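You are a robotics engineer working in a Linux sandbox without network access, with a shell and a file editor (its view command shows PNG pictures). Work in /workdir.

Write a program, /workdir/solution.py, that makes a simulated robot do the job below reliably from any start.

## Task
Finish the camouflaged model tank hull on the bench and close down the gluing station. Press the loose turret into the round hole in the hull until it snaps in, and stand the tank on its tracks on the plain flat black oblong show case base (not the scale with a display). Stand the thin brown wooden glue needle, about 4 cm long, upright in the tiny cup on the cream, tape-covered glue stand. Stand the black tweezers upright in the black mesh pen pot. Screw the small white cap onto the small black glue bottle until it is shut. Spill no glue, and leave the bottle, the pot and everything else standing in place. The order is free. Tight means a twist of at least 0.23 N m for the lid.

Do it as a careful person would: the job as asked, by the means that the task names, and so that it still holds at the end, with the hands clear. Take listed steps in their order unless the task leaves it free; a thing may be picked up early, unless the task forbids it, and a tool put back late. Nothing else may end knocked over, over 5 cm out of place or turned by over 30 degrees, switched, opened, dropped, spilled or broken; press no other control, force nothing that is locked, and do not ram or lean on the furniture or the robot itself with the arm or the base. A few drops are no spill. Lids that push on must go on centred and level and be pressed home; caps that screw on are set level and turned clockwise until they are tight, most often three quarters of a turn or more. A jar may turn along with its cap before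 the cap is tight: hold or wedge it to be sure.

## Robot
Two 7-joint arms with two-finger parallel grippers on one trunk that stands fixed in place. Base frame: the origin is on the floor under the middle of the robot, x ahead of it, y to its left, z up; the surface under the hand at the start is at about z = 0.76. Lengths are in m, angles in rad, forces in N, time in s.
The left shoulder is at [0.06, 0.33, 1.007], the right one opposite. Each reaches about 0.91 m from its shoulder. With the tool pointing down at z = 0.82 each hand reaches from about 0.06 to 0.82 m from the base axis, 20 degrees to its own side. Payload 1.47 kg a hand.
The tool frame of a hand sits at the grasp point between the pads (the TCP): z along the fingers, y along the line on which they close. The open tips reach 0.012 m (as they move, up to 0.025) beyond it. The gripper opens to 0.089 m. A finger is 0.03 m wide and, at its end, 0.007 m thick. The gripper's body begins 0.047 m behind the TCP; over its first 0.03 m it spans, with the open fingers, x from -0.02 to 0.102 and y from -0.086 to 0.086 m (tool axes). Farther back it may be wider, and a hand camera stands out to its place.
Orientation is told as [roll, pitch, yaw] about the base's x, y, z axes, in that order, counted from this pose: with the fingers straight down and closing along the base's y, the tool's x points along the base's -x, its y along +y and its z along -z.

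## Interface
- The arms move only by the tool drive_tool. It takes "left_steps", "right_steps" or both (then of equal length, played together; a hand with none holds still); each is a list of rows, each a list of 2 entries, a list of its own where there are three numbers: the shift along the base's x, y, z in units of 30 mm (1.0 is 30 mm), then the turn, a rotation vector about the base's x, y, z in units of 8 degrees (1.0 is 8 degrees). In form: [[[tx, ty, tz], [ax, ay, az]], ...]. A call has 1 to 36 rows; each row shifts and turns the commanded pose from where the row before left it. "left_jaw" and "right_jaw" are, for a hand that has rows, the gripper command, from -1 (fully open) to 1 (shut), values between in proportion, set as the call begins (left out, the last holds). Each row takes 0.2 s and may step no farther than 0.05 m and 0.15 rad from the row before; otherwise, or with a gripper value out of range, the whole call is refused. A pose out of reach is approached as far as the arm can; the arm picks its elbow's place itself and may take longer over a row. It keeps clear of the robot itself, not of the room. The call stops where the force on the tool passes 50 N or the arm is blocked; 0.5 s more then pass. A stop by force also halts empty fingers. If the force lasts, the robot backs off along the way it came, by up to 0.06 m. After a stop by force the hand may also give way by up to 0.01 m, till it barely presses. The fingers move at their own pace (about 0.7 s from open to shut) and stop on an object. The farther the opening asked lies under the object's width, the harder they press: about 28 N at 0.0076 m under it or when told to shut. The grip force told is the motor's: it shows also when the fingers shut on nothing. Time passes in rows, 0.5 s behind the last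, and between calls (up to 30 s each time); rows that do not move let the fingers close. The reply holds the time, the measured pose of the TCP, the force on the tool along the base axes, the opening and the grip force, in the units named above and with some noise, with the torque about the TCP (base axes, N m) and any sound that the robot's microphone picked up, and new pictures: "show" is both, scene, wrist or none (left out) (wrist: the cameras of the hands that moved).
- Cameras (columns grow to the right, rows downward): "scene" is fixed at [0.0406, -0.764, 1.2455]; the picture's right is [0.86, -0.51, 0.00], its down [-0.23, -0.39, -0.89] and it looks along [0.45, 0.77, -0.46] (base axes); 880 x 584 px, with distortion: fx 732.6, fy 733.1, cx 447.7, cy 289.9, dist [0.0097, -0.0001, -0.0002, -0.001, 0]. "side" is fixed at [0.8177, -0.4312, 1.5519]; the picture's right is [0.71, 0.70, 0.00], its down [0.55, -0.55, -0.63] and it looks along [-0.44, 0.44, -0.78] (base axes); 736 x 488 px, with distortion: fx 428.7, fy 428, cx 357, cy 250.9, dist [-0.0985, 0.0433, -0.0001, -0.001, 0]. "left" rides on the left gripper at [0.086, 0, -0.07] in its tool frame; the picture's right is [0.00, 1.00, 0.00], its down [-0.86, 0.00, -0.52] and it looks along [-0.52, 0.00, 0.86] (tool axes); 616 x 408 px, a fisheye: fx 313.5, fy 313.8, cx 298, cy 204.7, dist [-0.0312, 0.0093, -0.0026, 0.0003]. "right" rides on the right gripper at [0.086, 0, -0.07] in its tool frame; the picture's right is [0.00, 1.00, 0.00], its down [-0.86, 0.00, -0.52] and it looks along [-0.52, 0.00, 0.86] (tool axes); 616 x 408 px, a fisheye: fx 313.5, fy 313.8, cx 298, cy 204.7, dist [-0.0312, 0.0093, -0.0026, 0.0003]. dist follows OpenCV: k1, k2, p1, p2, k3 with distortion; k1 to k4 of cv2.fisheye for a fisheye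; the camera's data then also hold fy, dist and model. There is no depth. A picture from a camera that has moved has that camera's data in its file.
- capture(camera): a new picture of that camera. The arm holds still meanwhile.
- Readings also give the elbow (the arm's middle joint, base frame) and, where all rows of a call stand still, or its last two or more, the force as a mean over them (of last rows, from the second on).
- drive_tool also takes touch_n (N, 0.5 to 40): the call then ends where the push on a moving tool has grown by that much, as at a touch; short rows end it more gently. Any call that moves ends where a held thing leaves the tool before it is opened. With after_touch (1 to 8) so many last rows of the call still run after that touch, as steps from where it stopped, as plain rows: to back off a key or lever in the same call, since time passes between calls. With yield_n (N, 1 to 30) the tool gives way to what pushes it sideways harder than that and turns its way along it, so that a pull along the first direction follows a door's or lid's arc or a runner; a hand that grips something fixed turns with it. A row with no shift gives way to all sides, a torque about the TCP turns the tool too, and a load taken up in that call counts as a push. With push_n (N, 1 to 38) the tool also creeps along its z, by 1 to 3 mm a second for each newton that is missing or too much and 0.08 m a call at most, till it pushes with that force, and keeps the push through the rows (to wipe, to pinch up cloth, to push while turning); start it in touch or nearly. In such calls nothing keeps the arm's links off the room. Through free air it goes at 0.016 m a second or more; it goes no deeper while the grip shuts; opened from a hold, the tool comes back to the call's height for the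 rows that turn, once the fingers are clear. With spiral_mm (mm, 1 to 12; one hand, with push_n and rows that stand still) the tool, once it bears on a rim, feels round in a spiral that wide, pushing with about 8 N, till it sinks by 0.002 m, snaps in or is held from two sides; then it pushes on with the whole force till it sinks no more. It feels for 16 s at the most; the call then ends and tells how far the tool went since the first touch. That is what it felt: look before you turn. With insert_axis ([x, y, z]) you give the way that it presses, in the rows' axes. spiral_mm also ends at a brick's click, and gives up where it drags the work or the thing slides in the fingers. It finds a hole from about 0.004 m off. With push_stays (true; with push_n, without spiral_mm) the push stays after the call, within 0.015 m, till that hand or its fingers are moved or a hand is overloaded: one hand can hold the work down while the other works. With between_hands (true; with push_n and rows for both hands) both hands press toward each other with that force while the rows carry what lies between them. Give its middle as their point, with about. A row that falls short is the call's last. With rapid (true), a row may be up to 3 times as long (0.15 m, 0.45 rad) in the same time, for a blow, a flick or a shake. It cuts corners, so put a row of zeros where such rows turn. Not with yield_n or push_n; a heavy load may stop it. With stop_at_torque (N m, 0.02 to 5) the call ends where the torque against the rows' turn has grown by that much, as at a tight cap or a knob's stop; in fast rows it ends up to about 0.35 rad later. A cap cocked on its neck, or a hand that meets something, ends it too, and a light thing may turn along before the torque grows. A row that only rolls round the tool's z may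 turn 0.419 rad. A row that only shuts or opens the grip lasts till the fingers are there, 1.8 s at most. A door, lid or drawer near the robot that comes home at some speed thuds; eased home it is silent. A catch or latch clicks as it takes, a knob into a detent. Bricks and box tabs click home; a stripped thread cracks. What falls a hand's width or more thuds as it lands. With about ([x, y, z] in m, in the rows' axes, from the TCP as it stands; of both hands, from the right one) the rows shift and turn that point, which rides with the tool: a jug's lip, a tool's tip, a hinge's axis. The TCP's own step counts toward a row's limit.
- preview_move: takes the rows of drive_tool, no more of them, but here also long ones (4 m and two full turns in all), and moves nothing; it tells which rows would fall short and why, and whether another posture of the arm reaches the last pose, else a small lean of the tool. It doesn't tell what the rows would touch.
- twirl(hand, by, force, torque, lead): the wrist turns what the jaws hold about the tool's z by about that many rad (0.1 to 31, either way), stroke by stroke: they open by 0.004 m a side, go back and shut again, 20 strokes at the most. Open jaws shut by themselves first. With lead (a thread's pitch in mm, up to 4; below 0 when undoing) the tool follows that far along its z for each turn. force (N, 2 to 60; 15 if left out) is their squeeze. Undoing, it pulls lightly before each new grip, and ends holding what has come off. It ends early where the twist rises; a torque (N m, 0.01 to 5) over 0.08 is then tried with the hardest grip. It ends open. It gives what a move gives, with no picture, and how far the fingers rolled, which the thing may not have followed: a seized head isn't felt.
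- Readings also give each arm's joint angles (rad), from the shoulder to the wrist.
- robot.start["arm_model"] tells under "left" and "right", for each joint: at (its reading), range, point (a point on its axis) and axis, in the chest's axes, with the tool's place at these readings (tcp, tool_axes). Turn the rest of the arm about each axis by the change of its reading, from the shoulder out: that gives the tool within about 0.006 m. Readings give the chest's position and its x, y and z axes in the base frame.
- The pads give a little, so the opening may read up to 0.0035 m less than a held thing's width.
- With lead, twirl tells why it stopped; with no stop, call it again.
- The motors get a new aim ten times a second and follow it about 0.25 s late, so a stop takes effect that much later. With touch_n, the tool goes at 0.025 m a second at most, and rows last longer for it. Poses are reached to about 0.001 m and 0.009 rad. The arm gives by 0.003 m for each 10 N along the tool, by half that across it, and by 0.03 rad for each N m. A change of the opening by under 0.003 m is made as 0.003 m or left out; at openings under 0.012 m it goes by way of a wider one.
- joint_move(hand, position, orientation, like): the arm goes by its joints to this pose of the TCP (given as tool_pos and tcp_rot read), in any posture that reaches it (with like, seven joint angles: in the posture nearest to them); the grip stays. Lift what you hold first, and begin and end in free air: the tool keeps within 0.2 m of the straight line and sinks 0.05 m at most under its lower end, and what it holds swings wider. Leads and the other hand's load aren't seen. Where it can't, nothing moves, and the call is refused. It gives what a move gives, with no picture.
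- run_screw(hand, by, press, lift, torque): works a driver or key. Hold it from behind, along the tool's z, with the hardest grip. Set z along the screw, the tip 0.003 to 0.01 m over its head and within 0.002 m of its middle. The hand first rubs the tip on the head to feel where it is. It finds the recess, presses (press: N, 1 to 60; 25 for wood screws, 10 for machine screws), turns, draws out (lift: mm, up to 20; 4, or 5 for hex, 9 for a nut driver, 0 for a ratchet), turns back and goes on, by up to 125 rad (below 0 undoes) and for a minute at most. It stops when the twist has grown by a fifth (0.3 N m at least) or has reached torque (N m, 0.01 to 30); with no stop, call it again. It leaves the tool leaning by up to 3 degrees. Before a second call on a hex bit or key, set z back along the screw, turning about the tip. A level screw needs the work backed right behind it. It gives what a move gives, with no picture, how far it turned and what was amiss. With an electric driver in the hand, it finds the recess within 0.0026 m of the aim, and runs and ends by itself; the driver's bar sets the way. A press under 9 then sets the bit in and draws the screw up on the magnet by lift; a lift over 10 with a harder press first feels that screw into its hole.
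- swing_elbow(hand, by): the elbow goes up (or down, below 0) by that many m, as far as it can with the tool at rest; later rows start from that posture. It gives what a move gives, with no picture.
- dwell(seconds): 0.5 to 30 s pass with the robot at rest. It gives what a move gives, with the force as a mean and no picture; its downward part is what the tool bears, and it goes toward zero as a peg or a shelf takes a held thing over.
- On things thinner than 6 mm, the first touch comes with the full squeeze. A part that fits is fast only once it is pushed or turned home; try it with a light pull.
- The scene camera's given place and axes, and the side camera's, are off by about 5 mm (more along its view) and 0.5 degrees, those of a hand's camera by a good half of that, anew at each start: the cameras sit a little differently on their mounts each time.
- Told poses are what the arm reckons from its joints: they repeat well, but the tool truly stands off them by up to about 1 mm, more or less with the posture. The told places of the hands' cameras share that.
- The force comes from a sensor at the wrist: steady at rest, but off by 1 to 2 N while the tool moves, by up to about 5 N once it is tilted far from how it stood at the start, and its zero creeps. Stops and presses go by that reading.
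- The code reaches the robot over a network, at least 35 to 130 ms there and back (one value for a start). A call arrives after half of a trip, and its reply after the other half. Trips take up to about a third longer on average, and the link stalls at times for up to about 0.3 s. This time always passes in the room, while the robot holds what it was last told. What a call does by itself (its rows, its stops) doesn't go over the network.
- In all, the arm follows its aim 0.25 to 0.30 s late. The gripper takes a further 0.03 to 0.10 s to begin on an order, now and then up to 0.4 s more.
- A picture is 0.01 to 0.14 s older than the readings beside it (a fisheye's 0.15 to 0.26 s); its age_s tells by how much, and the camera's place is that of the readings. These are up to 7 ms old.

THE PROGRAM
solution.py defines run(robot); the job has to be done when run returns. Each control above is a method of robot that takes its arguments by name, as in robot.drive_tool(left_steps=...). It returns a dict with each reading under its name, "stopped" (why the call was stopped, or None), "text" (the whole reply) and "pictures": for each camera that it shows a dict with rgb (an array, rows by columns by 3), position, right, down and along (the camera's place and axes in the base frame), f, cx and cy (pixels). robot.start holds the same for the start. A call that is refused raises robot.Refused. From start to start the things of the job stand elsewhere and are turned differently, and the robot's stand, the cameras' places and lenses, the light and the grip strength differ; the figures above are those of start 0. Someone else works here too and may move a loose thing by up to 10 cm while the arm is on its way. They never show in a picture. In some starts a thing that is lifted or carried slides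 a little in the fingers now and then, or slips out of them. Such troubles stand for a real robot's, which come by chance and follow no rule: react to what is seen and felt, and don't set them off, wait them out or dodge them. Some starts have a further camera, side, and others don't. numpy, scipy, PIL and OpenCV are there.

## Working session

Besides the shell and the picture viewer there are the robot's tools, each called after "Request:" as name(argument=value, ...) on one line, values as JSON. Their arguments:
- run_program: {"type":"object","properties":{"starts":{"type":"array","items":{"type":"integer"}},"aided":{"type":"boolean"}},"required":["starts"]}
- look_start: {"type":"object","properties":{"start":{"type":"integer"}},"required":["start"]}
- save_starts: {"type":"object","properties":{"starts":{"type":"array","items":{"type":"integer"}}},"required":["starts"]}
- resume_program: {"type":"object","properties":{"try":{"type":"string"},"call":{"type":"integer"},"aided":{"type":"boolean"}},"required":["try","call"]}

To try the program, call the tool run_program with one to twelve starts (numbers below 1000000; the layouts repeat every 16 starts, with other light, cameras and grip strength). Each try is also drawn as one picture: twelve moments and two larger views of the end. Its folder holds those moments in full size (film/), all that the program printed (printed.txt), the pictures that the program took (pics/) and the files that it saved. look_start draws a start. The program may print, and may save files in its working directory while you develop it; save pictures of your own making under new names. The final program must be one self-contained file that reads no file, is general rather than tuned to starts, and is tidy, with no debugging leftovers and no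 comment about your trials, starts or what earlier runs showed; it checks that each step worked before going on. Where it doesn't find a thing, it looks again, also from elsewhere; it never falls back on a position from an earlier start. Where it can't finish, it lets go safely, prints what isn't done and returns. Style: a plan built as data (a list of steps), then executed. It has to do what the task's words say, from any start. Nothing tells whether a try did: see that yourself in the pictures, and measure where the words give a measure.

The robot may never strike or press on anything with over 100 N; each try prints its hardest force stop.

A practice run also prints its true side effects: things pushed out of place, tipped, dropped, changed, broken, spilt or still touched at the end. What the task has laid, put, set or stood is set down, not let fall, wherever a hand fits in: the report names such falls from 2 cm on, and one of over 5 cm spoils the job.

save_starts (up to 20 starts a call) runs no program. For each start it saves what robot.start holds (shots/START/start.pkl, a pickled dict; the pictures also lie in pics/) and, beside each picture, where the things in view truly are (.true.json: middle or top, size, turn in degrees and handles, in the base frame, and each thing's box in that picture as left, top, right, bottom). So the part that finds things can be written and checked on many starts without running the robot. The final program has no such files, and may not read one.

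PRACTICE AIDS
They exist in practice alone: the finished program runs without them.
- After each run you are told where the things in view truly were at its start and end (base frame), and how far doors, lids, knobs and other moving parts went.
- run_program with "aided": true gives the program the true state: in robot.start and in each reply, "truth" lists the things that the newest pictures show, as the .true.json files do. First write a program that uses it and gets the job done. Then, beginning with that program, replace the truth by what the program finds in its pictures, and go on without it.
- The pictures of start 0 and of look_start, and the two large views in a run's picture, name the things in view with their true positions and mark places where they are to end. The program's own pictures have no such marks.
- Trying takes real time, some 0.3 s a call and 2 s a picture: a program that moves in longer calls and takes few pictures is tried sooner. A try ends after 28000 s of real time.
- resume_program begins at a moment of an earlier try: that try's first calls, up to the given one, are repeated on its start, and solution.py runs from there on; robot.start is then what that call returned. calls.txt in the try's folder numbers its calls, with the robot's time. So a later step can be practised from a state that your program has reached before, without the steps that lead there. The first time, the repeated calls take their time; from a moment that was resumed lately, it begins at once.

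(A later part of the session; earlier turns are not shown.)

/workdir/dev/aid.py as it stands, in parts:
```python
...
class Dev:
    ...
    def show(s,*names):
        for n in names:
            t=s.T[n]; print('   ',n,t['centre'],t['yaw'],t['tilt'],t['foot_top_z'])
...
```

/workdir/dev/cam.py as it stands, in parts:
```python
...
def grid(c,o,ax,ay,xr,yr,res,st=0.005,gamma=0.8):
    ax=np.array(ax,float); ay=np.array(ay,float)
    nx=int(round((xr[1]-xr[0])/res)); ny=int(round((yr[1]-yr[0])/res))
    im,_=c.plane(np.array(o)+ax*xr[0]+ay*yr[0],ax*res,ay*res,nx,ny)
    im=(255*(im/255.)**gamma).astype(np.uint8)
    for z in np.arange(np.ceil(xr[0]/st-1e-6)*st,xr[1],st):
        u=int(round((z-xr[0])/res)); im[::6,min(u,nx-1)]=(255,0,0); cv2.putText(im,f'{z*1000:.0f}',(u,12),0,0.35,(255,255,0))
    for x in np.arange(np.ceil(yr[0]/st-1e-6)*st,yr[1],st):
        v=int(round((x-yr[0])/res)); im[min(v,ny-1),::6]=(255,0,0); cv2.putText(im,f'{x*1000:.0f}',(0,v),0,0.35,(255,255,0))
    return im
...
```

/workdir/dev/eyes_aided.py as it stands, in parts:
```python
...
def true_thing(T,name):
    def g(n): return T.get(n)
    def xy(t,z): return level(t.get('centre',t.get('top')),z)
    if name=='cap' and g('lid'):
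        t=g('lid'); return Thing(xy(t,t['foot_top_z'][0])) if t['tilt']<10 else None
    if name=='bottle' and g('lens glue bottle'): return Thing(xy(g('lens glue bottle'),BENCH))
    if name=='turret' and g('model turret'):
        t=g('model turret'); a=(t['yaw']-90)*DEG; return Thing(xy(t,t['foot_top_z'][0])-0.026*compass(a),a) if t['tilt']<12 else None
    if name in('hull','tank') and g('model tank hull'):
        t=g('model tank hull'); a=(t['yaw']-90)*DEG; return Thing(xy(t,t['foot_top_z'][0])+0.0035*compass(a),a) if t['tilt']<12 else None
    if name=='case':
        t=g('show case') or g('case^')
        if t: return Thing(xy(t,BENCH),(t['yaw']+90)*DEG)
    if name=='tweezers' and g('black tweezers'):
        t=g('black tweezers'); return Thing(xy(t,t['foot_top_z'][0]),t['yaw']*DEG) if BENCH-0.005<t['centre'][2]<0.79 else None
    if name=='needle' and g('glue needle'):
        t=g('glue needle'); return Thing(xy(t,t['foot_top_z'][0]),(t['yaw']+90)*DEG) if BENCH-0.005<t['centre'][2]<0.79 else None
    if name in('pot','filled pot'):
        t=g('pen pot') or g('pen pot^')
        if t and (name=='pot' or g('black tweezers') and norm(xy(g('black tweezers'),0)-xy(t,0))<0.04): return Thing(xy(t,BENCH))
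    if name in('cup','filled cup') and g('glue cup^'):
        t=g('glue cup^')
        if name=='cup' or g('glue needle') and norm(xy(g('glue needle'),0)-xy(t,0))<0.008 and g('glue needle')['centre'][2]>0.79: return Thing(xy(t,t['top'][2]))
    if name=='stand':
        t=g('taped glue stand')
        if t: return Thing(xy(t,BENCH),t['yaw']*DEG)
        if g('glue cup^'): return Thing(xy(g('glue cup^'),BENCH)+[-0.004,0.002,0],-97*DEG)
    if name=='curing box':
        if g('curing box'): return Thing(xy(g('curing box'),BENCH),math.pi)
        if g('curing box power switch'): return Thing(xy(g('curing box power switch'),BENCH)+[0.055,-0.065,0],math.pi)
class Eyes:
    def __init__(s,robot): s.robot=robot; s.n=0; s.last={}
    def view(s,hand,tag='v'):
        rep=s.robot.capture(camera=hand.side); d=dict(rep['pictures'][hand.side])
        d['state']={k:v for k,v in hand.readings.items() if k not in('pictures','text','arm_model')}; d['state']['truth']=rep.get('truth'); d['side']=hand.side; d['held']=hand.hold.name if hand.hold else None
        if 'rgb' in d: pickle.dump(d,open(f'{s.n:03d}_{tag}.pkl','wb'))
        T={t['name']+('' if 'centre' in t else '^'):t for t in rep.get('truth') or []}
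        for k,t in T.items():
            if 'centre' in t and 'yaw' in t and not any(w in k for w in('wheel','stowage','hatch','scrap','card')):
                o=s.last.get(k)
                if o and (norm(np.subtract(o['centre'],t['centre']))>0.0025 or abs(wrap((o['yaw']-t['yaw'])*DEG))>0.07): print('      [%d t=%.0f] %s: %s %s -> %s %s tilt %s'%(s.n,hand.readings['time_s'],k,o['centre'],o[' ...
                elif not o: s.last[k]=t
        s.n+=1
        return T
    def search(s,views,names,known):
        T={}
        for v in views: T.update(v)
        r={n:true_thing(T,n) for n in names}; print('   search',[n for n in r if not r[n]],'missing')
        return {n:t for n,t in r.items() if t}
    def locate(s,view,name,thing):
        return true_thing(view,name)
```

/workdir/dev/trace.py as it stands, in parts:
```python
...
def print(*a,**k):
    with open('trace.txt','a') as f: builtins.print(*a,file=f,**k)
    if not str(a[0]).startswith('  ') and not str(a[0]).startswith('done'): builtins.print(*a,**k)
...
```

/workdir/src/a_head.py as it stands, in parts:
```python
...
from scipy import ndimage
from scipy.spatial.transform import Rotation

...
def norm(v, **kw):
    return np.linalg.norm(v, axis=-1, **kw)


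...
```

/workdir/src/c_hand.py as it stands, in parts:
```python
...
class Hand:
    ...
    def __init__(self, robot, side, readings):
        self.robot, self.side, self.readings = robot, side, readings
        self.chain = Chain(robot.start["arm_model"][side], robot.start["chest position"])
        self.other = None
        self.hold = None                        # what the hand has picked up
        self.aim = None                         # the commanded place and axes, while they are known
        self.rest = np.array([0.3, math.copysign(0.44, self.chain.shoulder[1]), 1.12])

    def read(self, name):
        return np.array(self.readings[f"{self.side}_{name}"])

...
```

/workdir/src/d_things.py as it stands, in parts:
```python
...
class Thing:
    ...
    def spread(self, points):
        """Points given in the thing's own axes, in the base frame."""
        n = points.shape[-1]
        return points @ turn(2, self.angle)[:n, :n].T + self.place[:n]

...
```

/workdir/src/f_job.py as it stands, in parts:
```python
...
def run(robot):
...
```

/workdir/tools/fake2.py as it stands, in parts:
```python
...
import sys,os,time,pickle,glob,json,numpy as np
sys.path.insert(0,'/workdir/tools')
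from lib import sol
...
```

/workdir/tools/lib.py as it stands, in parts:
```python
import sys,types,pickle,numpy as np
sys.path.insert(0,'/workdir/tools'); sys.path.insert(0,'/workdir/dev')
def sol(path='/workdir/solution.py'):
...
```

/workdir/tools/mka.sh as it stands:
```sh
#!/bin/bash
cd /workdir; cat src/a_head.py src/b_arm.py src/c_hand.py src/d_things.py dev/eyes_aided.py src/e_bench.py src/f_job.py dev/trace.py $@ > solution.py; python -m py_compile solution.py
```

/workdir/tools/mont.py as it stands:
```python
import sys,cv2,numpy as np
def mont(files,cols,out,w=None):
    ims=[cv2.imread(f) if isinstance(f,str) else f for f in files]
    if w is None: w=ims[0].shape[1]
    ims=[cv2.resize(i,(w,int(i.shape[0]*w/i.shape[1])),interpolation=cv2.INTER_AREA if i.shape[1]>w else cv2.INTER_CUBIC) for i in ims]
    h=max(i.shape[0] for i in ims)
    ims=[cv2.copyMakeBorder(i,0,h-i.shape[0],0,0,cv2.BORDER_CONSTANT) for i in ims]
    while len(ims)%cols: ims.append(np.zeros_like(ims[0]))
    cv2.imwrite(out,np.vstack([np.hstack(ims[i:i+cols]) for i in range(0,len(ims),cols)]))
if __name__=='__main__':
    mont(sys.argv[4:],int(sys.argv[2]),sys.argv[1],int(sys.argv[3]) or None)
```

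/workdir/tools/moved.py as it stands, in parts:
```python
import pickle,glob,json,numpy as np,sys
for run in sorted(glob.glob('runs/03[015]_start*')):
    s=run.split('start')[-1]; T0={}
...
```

View /workdir/view/a.png

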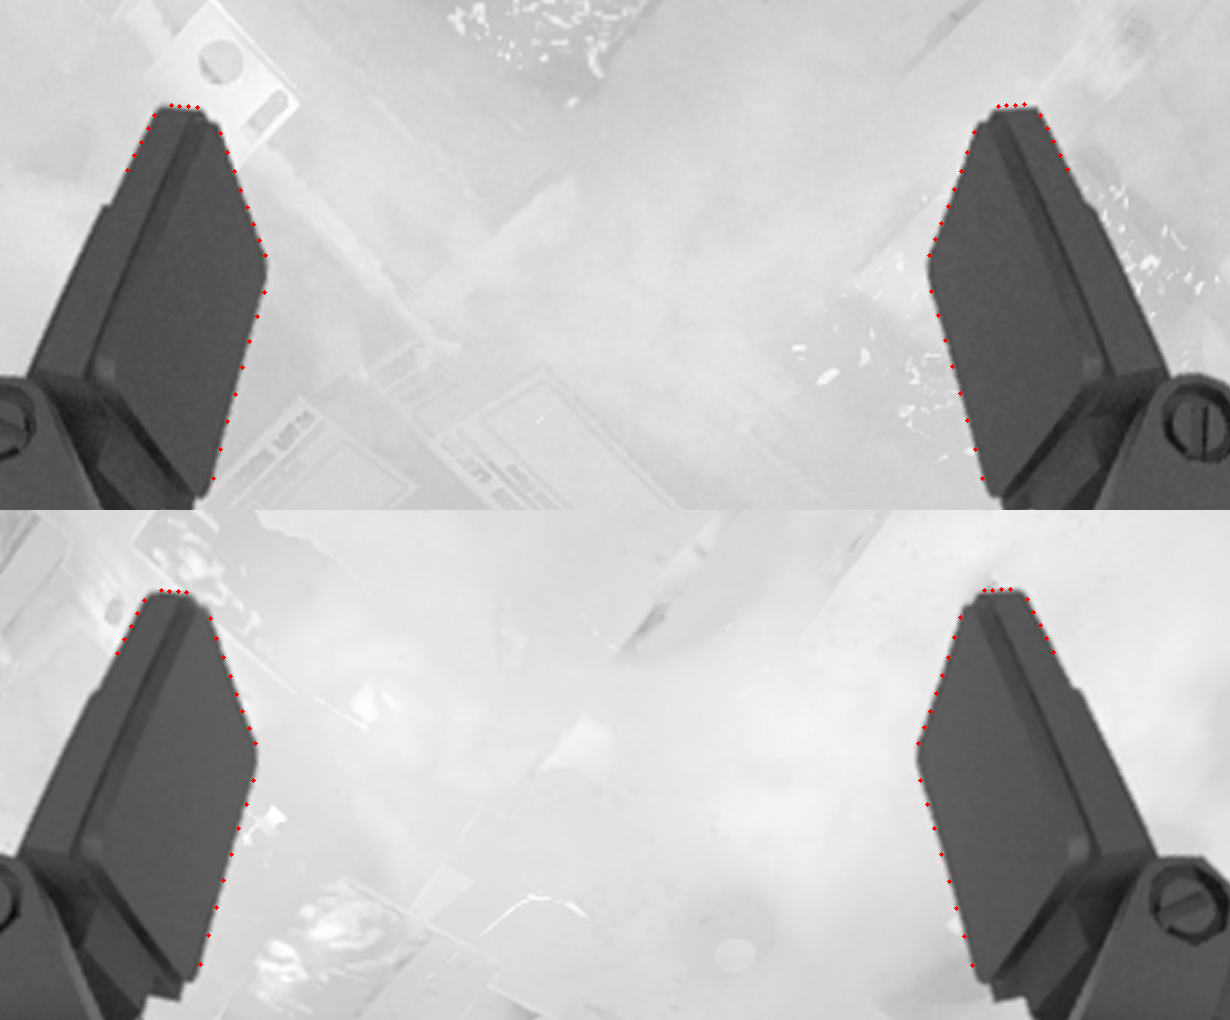

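```bash
cd /workdir; cat > src/d2_eyes.py <<'EOF'

# ---------------------------------------------------------------------------------------- sight

EYE = np.array([0.0861, 0.0, -0.0695])      # place and axes of a hand's camera in tool axes
EYE_AXES = np.array([[0, 1, 0], [-0.857, 0, -0.516], [-0.516, 0, 0.857]]).T
LIGHT, YELLOW, RED = range(3)               # the channels of a view, all logarithmic


def run_of(start, end, count):
    return np.linspace(start, end, count)


def mirrored(points):
    return np.vstack([points, np.multiply(points, [1, -1, 1])])


# Points on the outline that the wide open fingers show to their own camera, in tool axes.
FINGER_EDGES = mirrored(np.vstack([run_of((0.015, 0.0464, 0.012), (0.015, 0.05, 0.012), 4),
                                   run_of((0.011, 0.0443, 0.0124), (-0.012, 0.0443, 0.0124), 8),
                                   run_of((-0.015, 0.0443, 0.008), (-0.015, 0.0443, -0.021), 8),
                                   run_of((0.015, 0.0516, 0.01), (0.015, 0.0516, 0.001), 5)]))


def fisheye(picture, rays):
    """The pixels at which rays, given in the camera's axes, show."""
    aside = np.maximum(norm(rays[..., :2]), 1e-9)
    angle = np.arctan2(aside, rays[..., 2])
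    radius = angle * np.polyval([*picture["dist"][::-1], 1], angle ** 2)
    return rays[..., :2] * (radius / aside)[..., None] * [picture["f"], picture["fy"]] + [picture["cx"], picture["cy"]]


class Mount:
    """How a hand's camera truly sits, judged by where the open fingers show in pictures of different places."""

    def __init__(self, pictures):
        brightest = np.max([picture["rgb"].max(2) for picture in pictures], 0).astype(np.float32)
        self.lens, self.error = pictures[0], np.zeros(6)
        flesh = np.percentile(self.values(brightest, self.pixels(FINGER_EDGES * [0, 1, 1], self.error)), 25)
        dark = brightest < (flesh + np.median(brightest)) / 2
        fine = cv2.resize(brightest, None, fx=3, fy=3, interpolation=cv2.INTER_CUBIC) < (flesh + np.median(brightest)) / 2
        outside = (ndimage.distance_transform_edt(~fine) - ndimage.distance_transform_edt(fine)) / 3

        def misfit(error):
            return self.values(outside, 3 * self.pixels(FINGER_EDGES, error) + 1)

        shifts = np.mgrid[-6:7, -6:7, -4:5, :1, :1, :1].reshape(6, -1).T * [0.0015, 0.0015, 0.003, 0, 0, 0]
        rough = min(shifts, key=lambda error: np.minimum(abs(misfit(error)), 4).sum())
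        self.error = least_squares(lambda error: np.r_[misfit(error) / 0.5, error / 0.004], rough,
                                   x_scale=0.001, loss="soft_l1").x
        hidden = np.zeros(dark.shape, np.uint8)
        for side in (1, -1):
            finger = np.array([(x, side * y, z) for x in (-0.016, 0.016) for y, z in ((0.0435, 0.0135), (0.053, 0.0135), (0.0435, -0.04), (0.058, -0.03))])
            cv2.fillConvexPoly(hidden, cv2.convexHull(np.round(self.pixels(finger, self.error)).astype(np.int32)), 1)
        hidden[round(self.pixels(np.array([0.015, 0.05, -0.02]), self.error)[1]):, :] |= dark[round(self.pixels(np.array([0.015, 0.05, -0.02]), self.error)[1]):, :]
        hidden[360:] = 1
        self.hidden = ndimage.binary_dilation(hidden, iterations=2)

    @staticmethod
    def values(image, pixels):
        return ndimage.map_coordinates(image, [pixels[..., 1], pixels[..., 0]], order=1, mode="nearest")

    @staticmethod
    def corrected(place, axes, error):
        return place + axes @ error[:3], axes @ Rotation.from_rotvec(error[3:]).as_matrix()

    def pixels(self, points, error):
        place, axes = self.corrected(EYE, EYE_AXES, error)
        return fisheye(self.lens, (points - place) @ axes)


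class View:
    """A picture redrawn as a plain camera would see it looking straight down, with x downward and y to the right."""

    FOCUS, HALF = 320, 330                  # in pixels

    def __init__(self, picture, mount):
        told = np.transpose([picture["right"], picture["down"], picture["along"]])
        self.place, axes = mount.corrected(np.array(picture["position"]), Rotation.from_matrix(told).as_matrix(), mount.error)
        x, y = np.mgrid[-self.HALF:self.HALF + 1, -self.HALF:self.HALF + 1] / self.FOCUS
        pixels = fisheye(picture, np.stack([x, y, -np.ones_like(x)], -1) @ axes).astype(np.float32)
        red, green, blue = np.moveaxis(np.log(cv2.GaussianBlur(picture["rgb"].astype(np.float32), None, 0.6) + 12), -1, 0)
        channels = np.stack([np.maximum(np.maximum(red, green), blue), (red + green) / 2 - blue, red - green], -1)
        channels[mount.hidden] = np.nan
        self.channels = cv2.split(cv2.remap(channels, pixels, None, cv2.INTER_LINEAR, borderValue=(np.nan,) * 3))

    def sample(self, channel, points):
        """The channel's values where the points (rows by columns by 3) show; nan where they don't."""
        pixels = (points[..., 1::-1] - self.place[1::-1]) * (self.FOCUS / (self.place[2] - points[..., 2:])) + self.HALF
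        return cv2.remap(self.channels[channel], pixels.astype(np.float32), None, cv2.INTER_LINEAR, borderValue=np.nan)
EOF
sed -i 's/^from scipy.spatial.transform/from scipy.optimize import least_squares\nfrom scipy.spatial.transform/' src/a_head.py
cat > tools/pv.py <<'EOF'
"""offline perception data"""
import sys,glob,pickle,types,os,numpy as np,cv2,math
sys.path.insert(0,'/workdir/tools'); sys.path.insert(0,'/workdir/dev')
from mont import mont
np.set_printoptions(suppress=True,linewidth=170)
def eyes():
    m=types.ModuleType('sol'); sys.modules['sol']=m
    src=''.join(open('/workdir/src/'+f).read() for f in ('a_head.py','b_arm.py','d_things.py','d2_eyes.py'))
    src+=open('/workdir/dev/eyes_aided.py').read().split('class Eyes')[0]
    exec(compile(src,'sol','exec'),m.__dict__); return m
m=eyes()
def load(f): return pickle.load(open(f,'rb'))
def runs(pat='runs/03[015]_start*'): return sorted(glob.glob(pat))
_c={}
def truth(p): return {t['name']+('' if 'centre' in t else '^'):t for t in p['state'].get('truth') or []}
class Run:
    def __init__(s,path):
        s.path=path; s.files=sorted(glob.glob(path+'/[0-9]*_v.pkl')); s.pics=[load(f) for f in s.files]
        s.mounts={}
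        for side in('left','right'):
            s.mounts[side]=m.Mount([p for p in s.pics[:8] if p['side']==side])
        s.T0={}
        for p in s.pics[:8]: s.T0.update(truth(p))
    def view(s,i): return m.View(s.pics[i],s.mounts[s.pics[i]['side']])
    def true(s,i,name): return m.true_thing(truth(s.pics[i]),name)
    def closeups(s,name):
        """indices of pictures aimed at the thing"""
        out=[]
        for i,p in enumerate(s.pics):
            t=s.true(i,name)
            if i>=8 and t and np.hypot(*(np.array(p['position'])-t.place)[:2])<0.012 and p['position'][2]-t.place[2]<0.29:
                T=truth(p); hull,tur=T.get('model tank hull'),T.get('model turret')
                built=hull and tur and np.hypot(*np.subtract(hull['centre'],tur['centre'])[:2])<0.04
                if name in('hull','turret') and built or name=='tank' and not built: continue
                if name=='cap' and t.place[2]>0.8: continue
                if name in('cup','pot') and s.true(i,'filled '+name): continue
                if name=='case' and hull and hull['centre'][2]>0.778: continue
                out.append(i)
        return out
def ortho(run,i,thing,z,xr,yr,res):
    p=run.pics[i]; mt=run.mounts[p['side']]
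    told=np.transpose([p['right'],p['down'],p['along']]); pl,ax=mt.corrected(np.array(p['position']),m.Rotation.from_matrix(told).as_matrix(),mt.error)
    y,x=np.meshgrid(np.arange(yr[1],yr[0],-res),np.arange(xr[0],xr[1],res),indexing='ij')
    P=thing.spread(np.stack([x,y,0*x+z],-1)); uv=m.fisheye(p,(P-pl)@ax).astype(np.float32)
    return cv2.remap(p['rgb'],uv,None,cv2.INTER_CUBIC),P
def ticks(im,xr,yr,res,st):
    im=np.ascontiguousarray(im)
    for x in np.arange(np.ceil(xr[0]/st-1e-6)*st,xr[1],st):
        u=min(int(round((x-xr[0])/res)),im.shape[1]-1); im[::8,u]=(0,0,255); cv2.putText(im,f'{x*1000:.0f}',(u,10),0,0.33,(0,255,255))
    for y in np.arange(np.ceil(yr[0]/st-1e-6)*st,yr[1],st):
        v=min(int(round((yr[1]-y)/res)),im.shape[0]-1); im[v,::8]=(0,0,255); cv2.putText(im,f'{y*1000:.0f}',(0,v),0,0.33,(0,255,255))
    return im
def gam(rgb,g=0.7): return np.ascontiguousarray((255*(np.clip(rgb,0,255)/255.)**g).astype(np.uint8)[...,::-1])
EOF
cat > tools/crops.py <<'EOF'
"""crops.py name z x0 x1 y0 y1 res(mm) tick [survey]: aligned crops and their mean"""
from pv import *
name=sys.argv[1]; z,x0,x1,y0,y1,res,st=[float(a)/1000 for a in sys.argv[2:9]]; sv=len(sys.argv)>9
ims=[]; ch=[]
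for path in runs():
    r=Run(path)
    if sv:
        t=m.true_thing(r.T0,name); i=min(range(8),key=lambda i:np.hypot(*(np.array(r.pics[i]['position'])-t.place)[:2])); L=[(i,t)]
    else: L=[(i,r.true(i,name)) for i in r.closeups(name)[:1]]
    for i,t in L:
        im,P=ortho(r,i,t,z,(x0,x1),(y0,y1),res); ims.append(im); v=r.view(i); ch.append([v.sample(c,P) for c in range(3)])
        ch[-1]=[c-np.nanmedian(c) for c in ch[-1]]
mean=np.nanmean(ch,0); big=[gam(np.mean(ims,0))]+[cv2.cvtColor(np.clip(128+k*c,0,255).astype(np.uint8),cv2.COLOR_GRAY2BGR) for c,k in zip(mean,(90,250,300))]
big=[ticks(cv2.resize(b,None,fx=2,fy=2,interpolation=cv2.INTER_CUBIC),(x0,x1),(y0,y1),res/2,st) for b in big]
h,w=ims[0].shape[:2]; cols=8 if w<170 else 4; small=[gam(i) for i in ims][:16]; small+=[0*small[0]]*(-len(small)%cols)
top=np.hstack(big) if cols==8 else np.vstack([np.hstack(big[:2]),np.hstack(big[2:])])
cv2.imwrite('view/a.png',np.vstack([top]+[np.hstack(small[k:k+cols]) for k in range(0,len(small),cols)]))
print(len(ims),[(round(float(np.nanmin(c)),2),round(float(np.nanmax(c)),2)) for c in mean])
EOF
PYTHONPATH=tools python tools/crops.py hull 22 -70 70 -36 36 0.5 10
```

```text
Traceback (most recent call last):
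  File "/workdir/tools/crops.py", line 2, in <module>
    from pv import *
  File "/workdir/tools/pv.py", line 2, in <module>
    import sys,glob,pickle,types,os,numpy as np,cv2,math
ModuleNotFoundError: No module named 'cv2'
```

View /workdir/view/a.png

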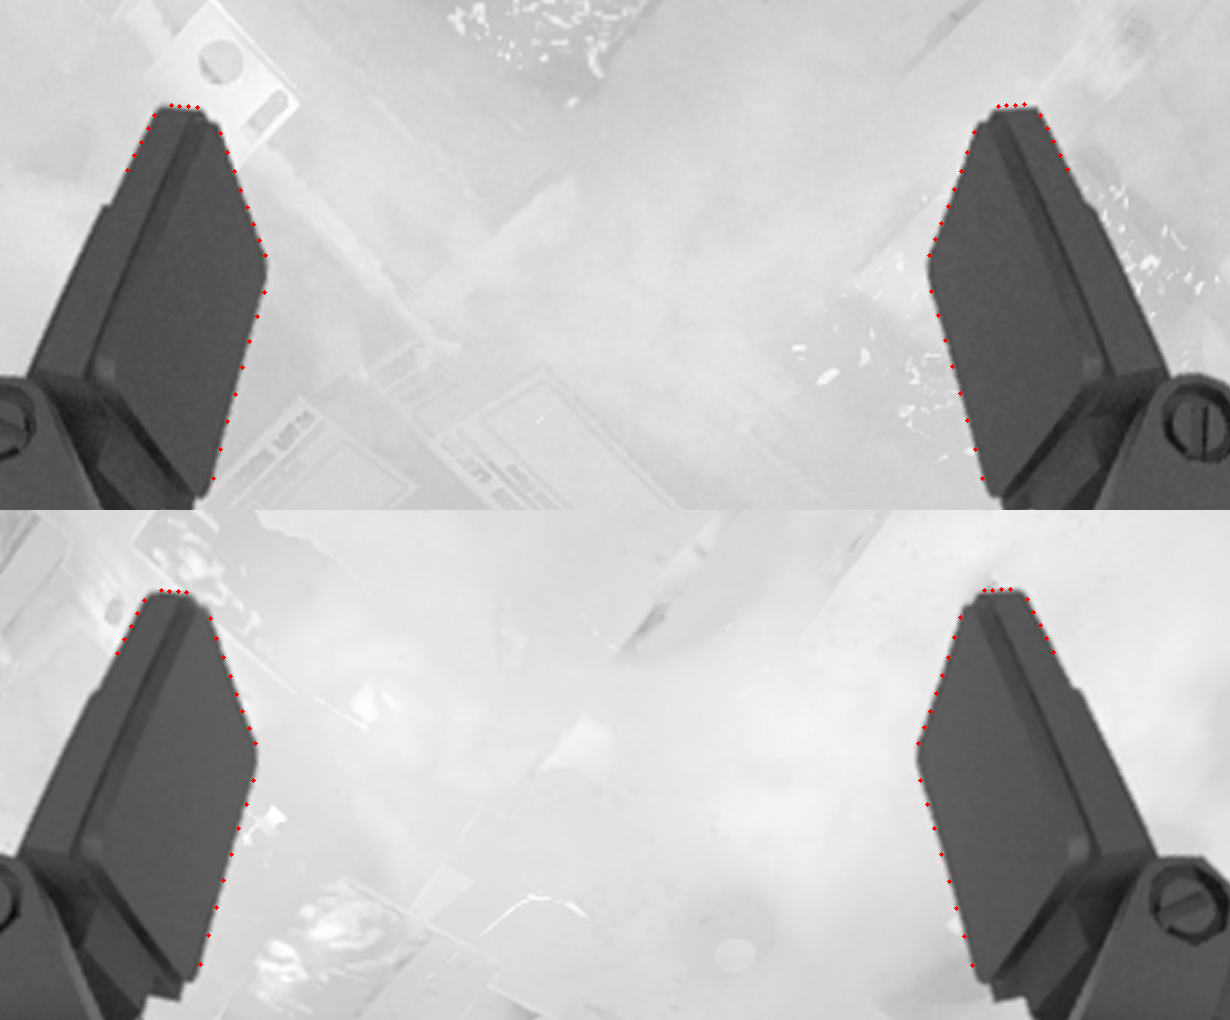

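```bash
cd /workdir; rm view/a.png; time python tools/crops.py hull 22 -70 70 -36 36 0.5 10
```

```text
17 [(-1.7, 0.38), (-0.27, 0.22), (-0.29, 0.11)]
real	0m17.406s
user	0m16.092s
sys	0m1.486s
```

View /workdir/view/a.png

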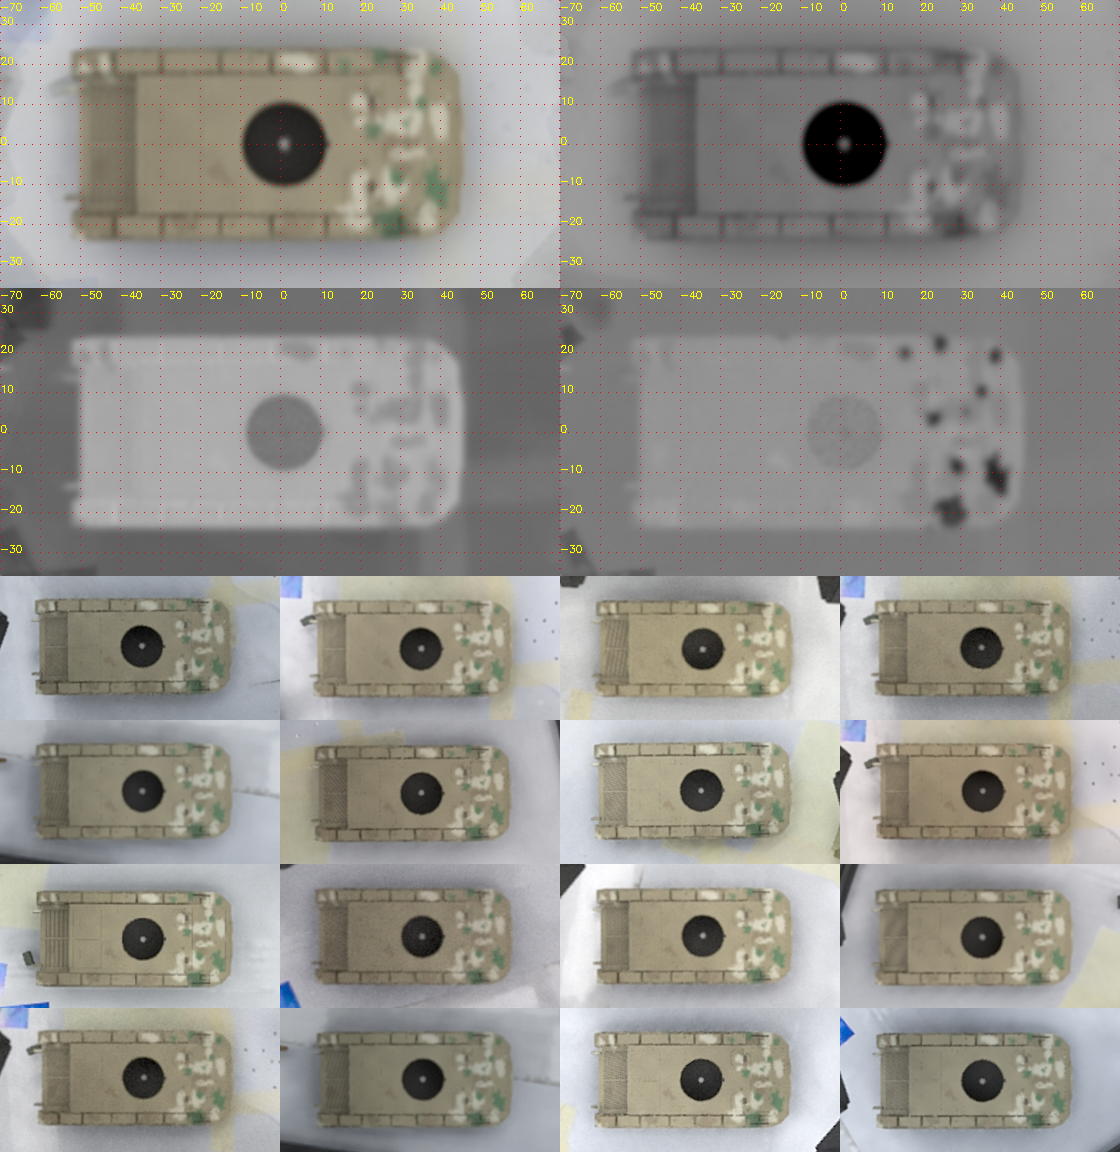

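```bash
cd /workdir; python tools/crops.py turret 14 -45 95 -30 30 0.5 10; cp view/a.png view/b.png; python tools/crops.py tweezers 6 -85 85 -18 18 0.6 10; python -c "
import cv2,numpy as np
a,b=cv2.imread('view/a.png'),cv2.imread('view/b.png'); w=min(a.shape[1],b.shape[1]); cv2.imwrite('view/a.png',np.vstack([b[:,:w],a[:,:w]]))"
```

```text
17 [(-0.75, 0.56), (-0.02, 0.3), (-0.22, 0.12)]
16 [(-0.97, 0.15), (-0.15, 0.06), (-0.24, 0.02)]/workdir/tools/crops.py:13: RuntimeWarning: Mean of empty slice
  mean=np.nanmean(ch,0); big=[gam(np.mean(ims,0))]+[cv2.cvtColor(np.clip(128+k*c,0,255).astype(np.uint8),cv2.COLOR_GRAY2BGR) for c,k in zip(mean,(90,250,300))]
/workdir/tools/crops.py:13: RuntimeWarning: invalid value encountered in cast
  mean=np.nanmean(ch,0); big=[gam(np.mean(ims,0))]+[cv2.cvtColor(np.clip(128+k*c,0,255).astype(np.uint8),cv2.COLOR_GRAY2BGR) for c,k in zip(mean,(90,250,300))]
```

View /workdir/view/a.png

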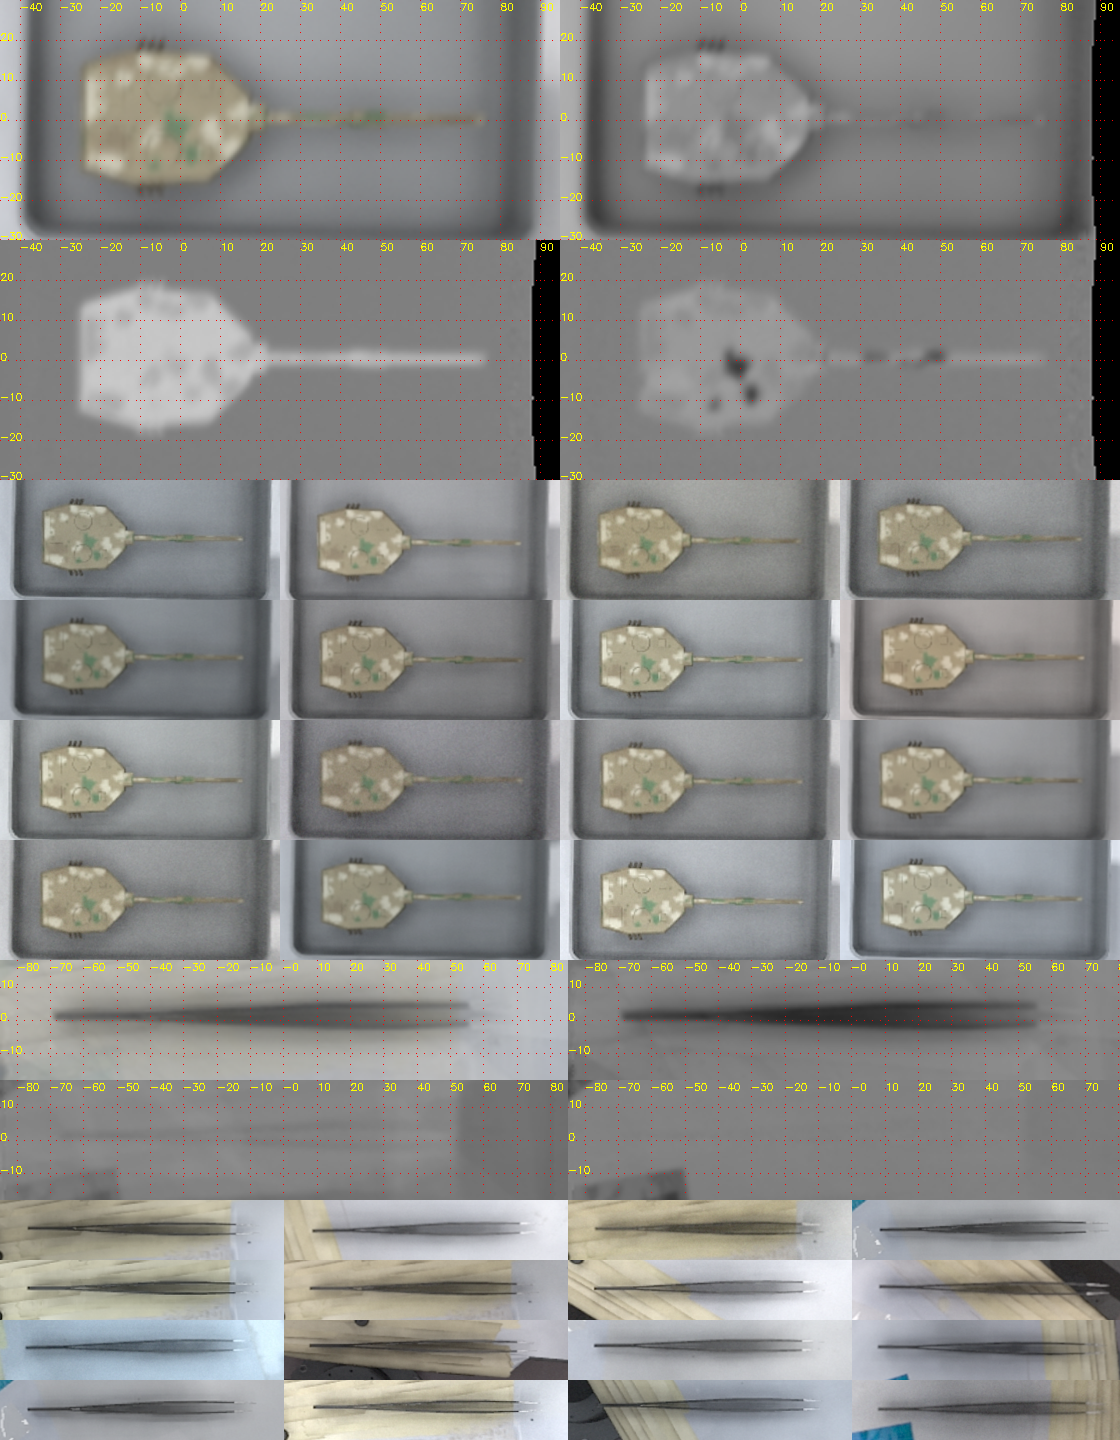

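```bash
cd /workdir; cat > tools/stack.sh <<'EOF'
#!/bin/bash
# stack.sh "args1" "args2" ...
cd /workdir; n=0; for a in "$@"; do eval python -W ignore tools/crops.py $a; cp view/a.png /tmp/s$n.png; n=$((n+1)); done
python -c "
import cv2,numpy as np
L=[cv2.imread(f'/tmp/s{k}.png') for k in range($n)]; w=max(a.shape[1] for a in L); cv2.imwrite('view/a.png',np.vstack([np.pad(a,((0,4),(0,w-a.shape[1]),(0,0))) for a in L]))"
EOF
chmod +x tools/stack.sh; tools/stack.sh "needle 1.7 -24 24 -9 9 0.3 5" "cup 19 -20 20 -14 14 0.25 5" "cap 16 -20 20 -14 14 0.25 5" "bottle 73 -20 20 -17 17 0.25 5"
```

```text
17 [(-0.24, 0.05), (-0.01, 0.51), (-0.01, 0.16)]
17 [(-0.89, 0.21), (-0.21, 0.17), (-0.02, 0.06)]
17 [(-0.25, 0.14), (-0.01, 0.09), (-0.01, 0.03)]
17 [(-1.79, 0.25), (-0.22, 0.06), (-0.33, 0.03)]
```

View /workdir/view/a.png

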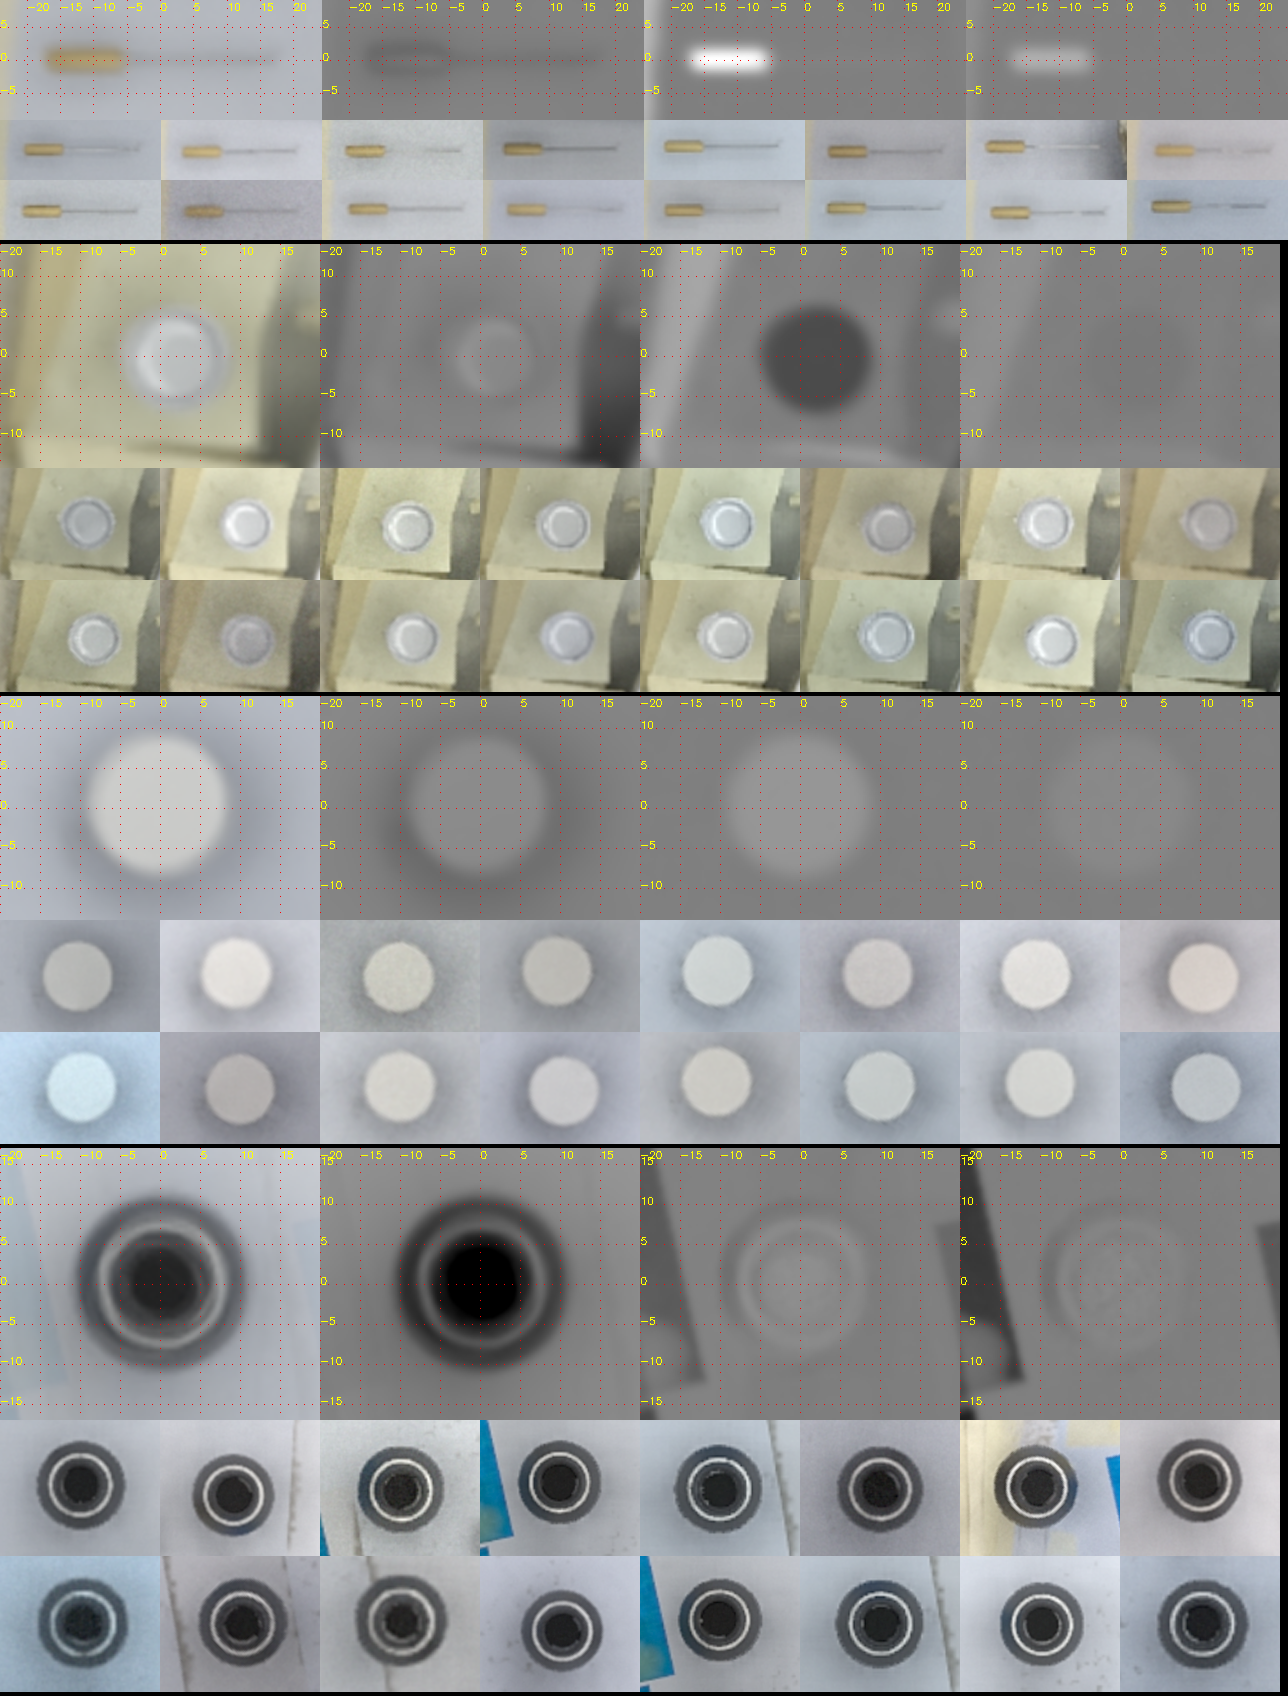

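```bash
cd /workdir; tools/stack.sh "case 12 -100 100 -55 55 1.3 20" "pot 98 -60 60 -50 50 0.8 20" "'filled pot' 98 -70 70 -70 70 0.9 20" "'filled cup' 25 -24 24 -20 20 0.3 10" "tank 22 -75 85 -36 36 1 20"
```

```text
17 [(-0.38, 1.19), (-0.05, 0.32), (-0.02, 0.24)]
16 [(-1.26, 0.38), (-0.02, 0.07), (-0.01, 0.04)]
16 [(-1.18, 0.18), (-0.02, 0.07), (-0.02, 0.04)]
14 [(-0.83, 0.24), (-0.22, 0.17), (-0.03, 0.06)]
17 [(-0.79, 0.35), (-0.3, 0.22), (-0.28, 0.11)]
```

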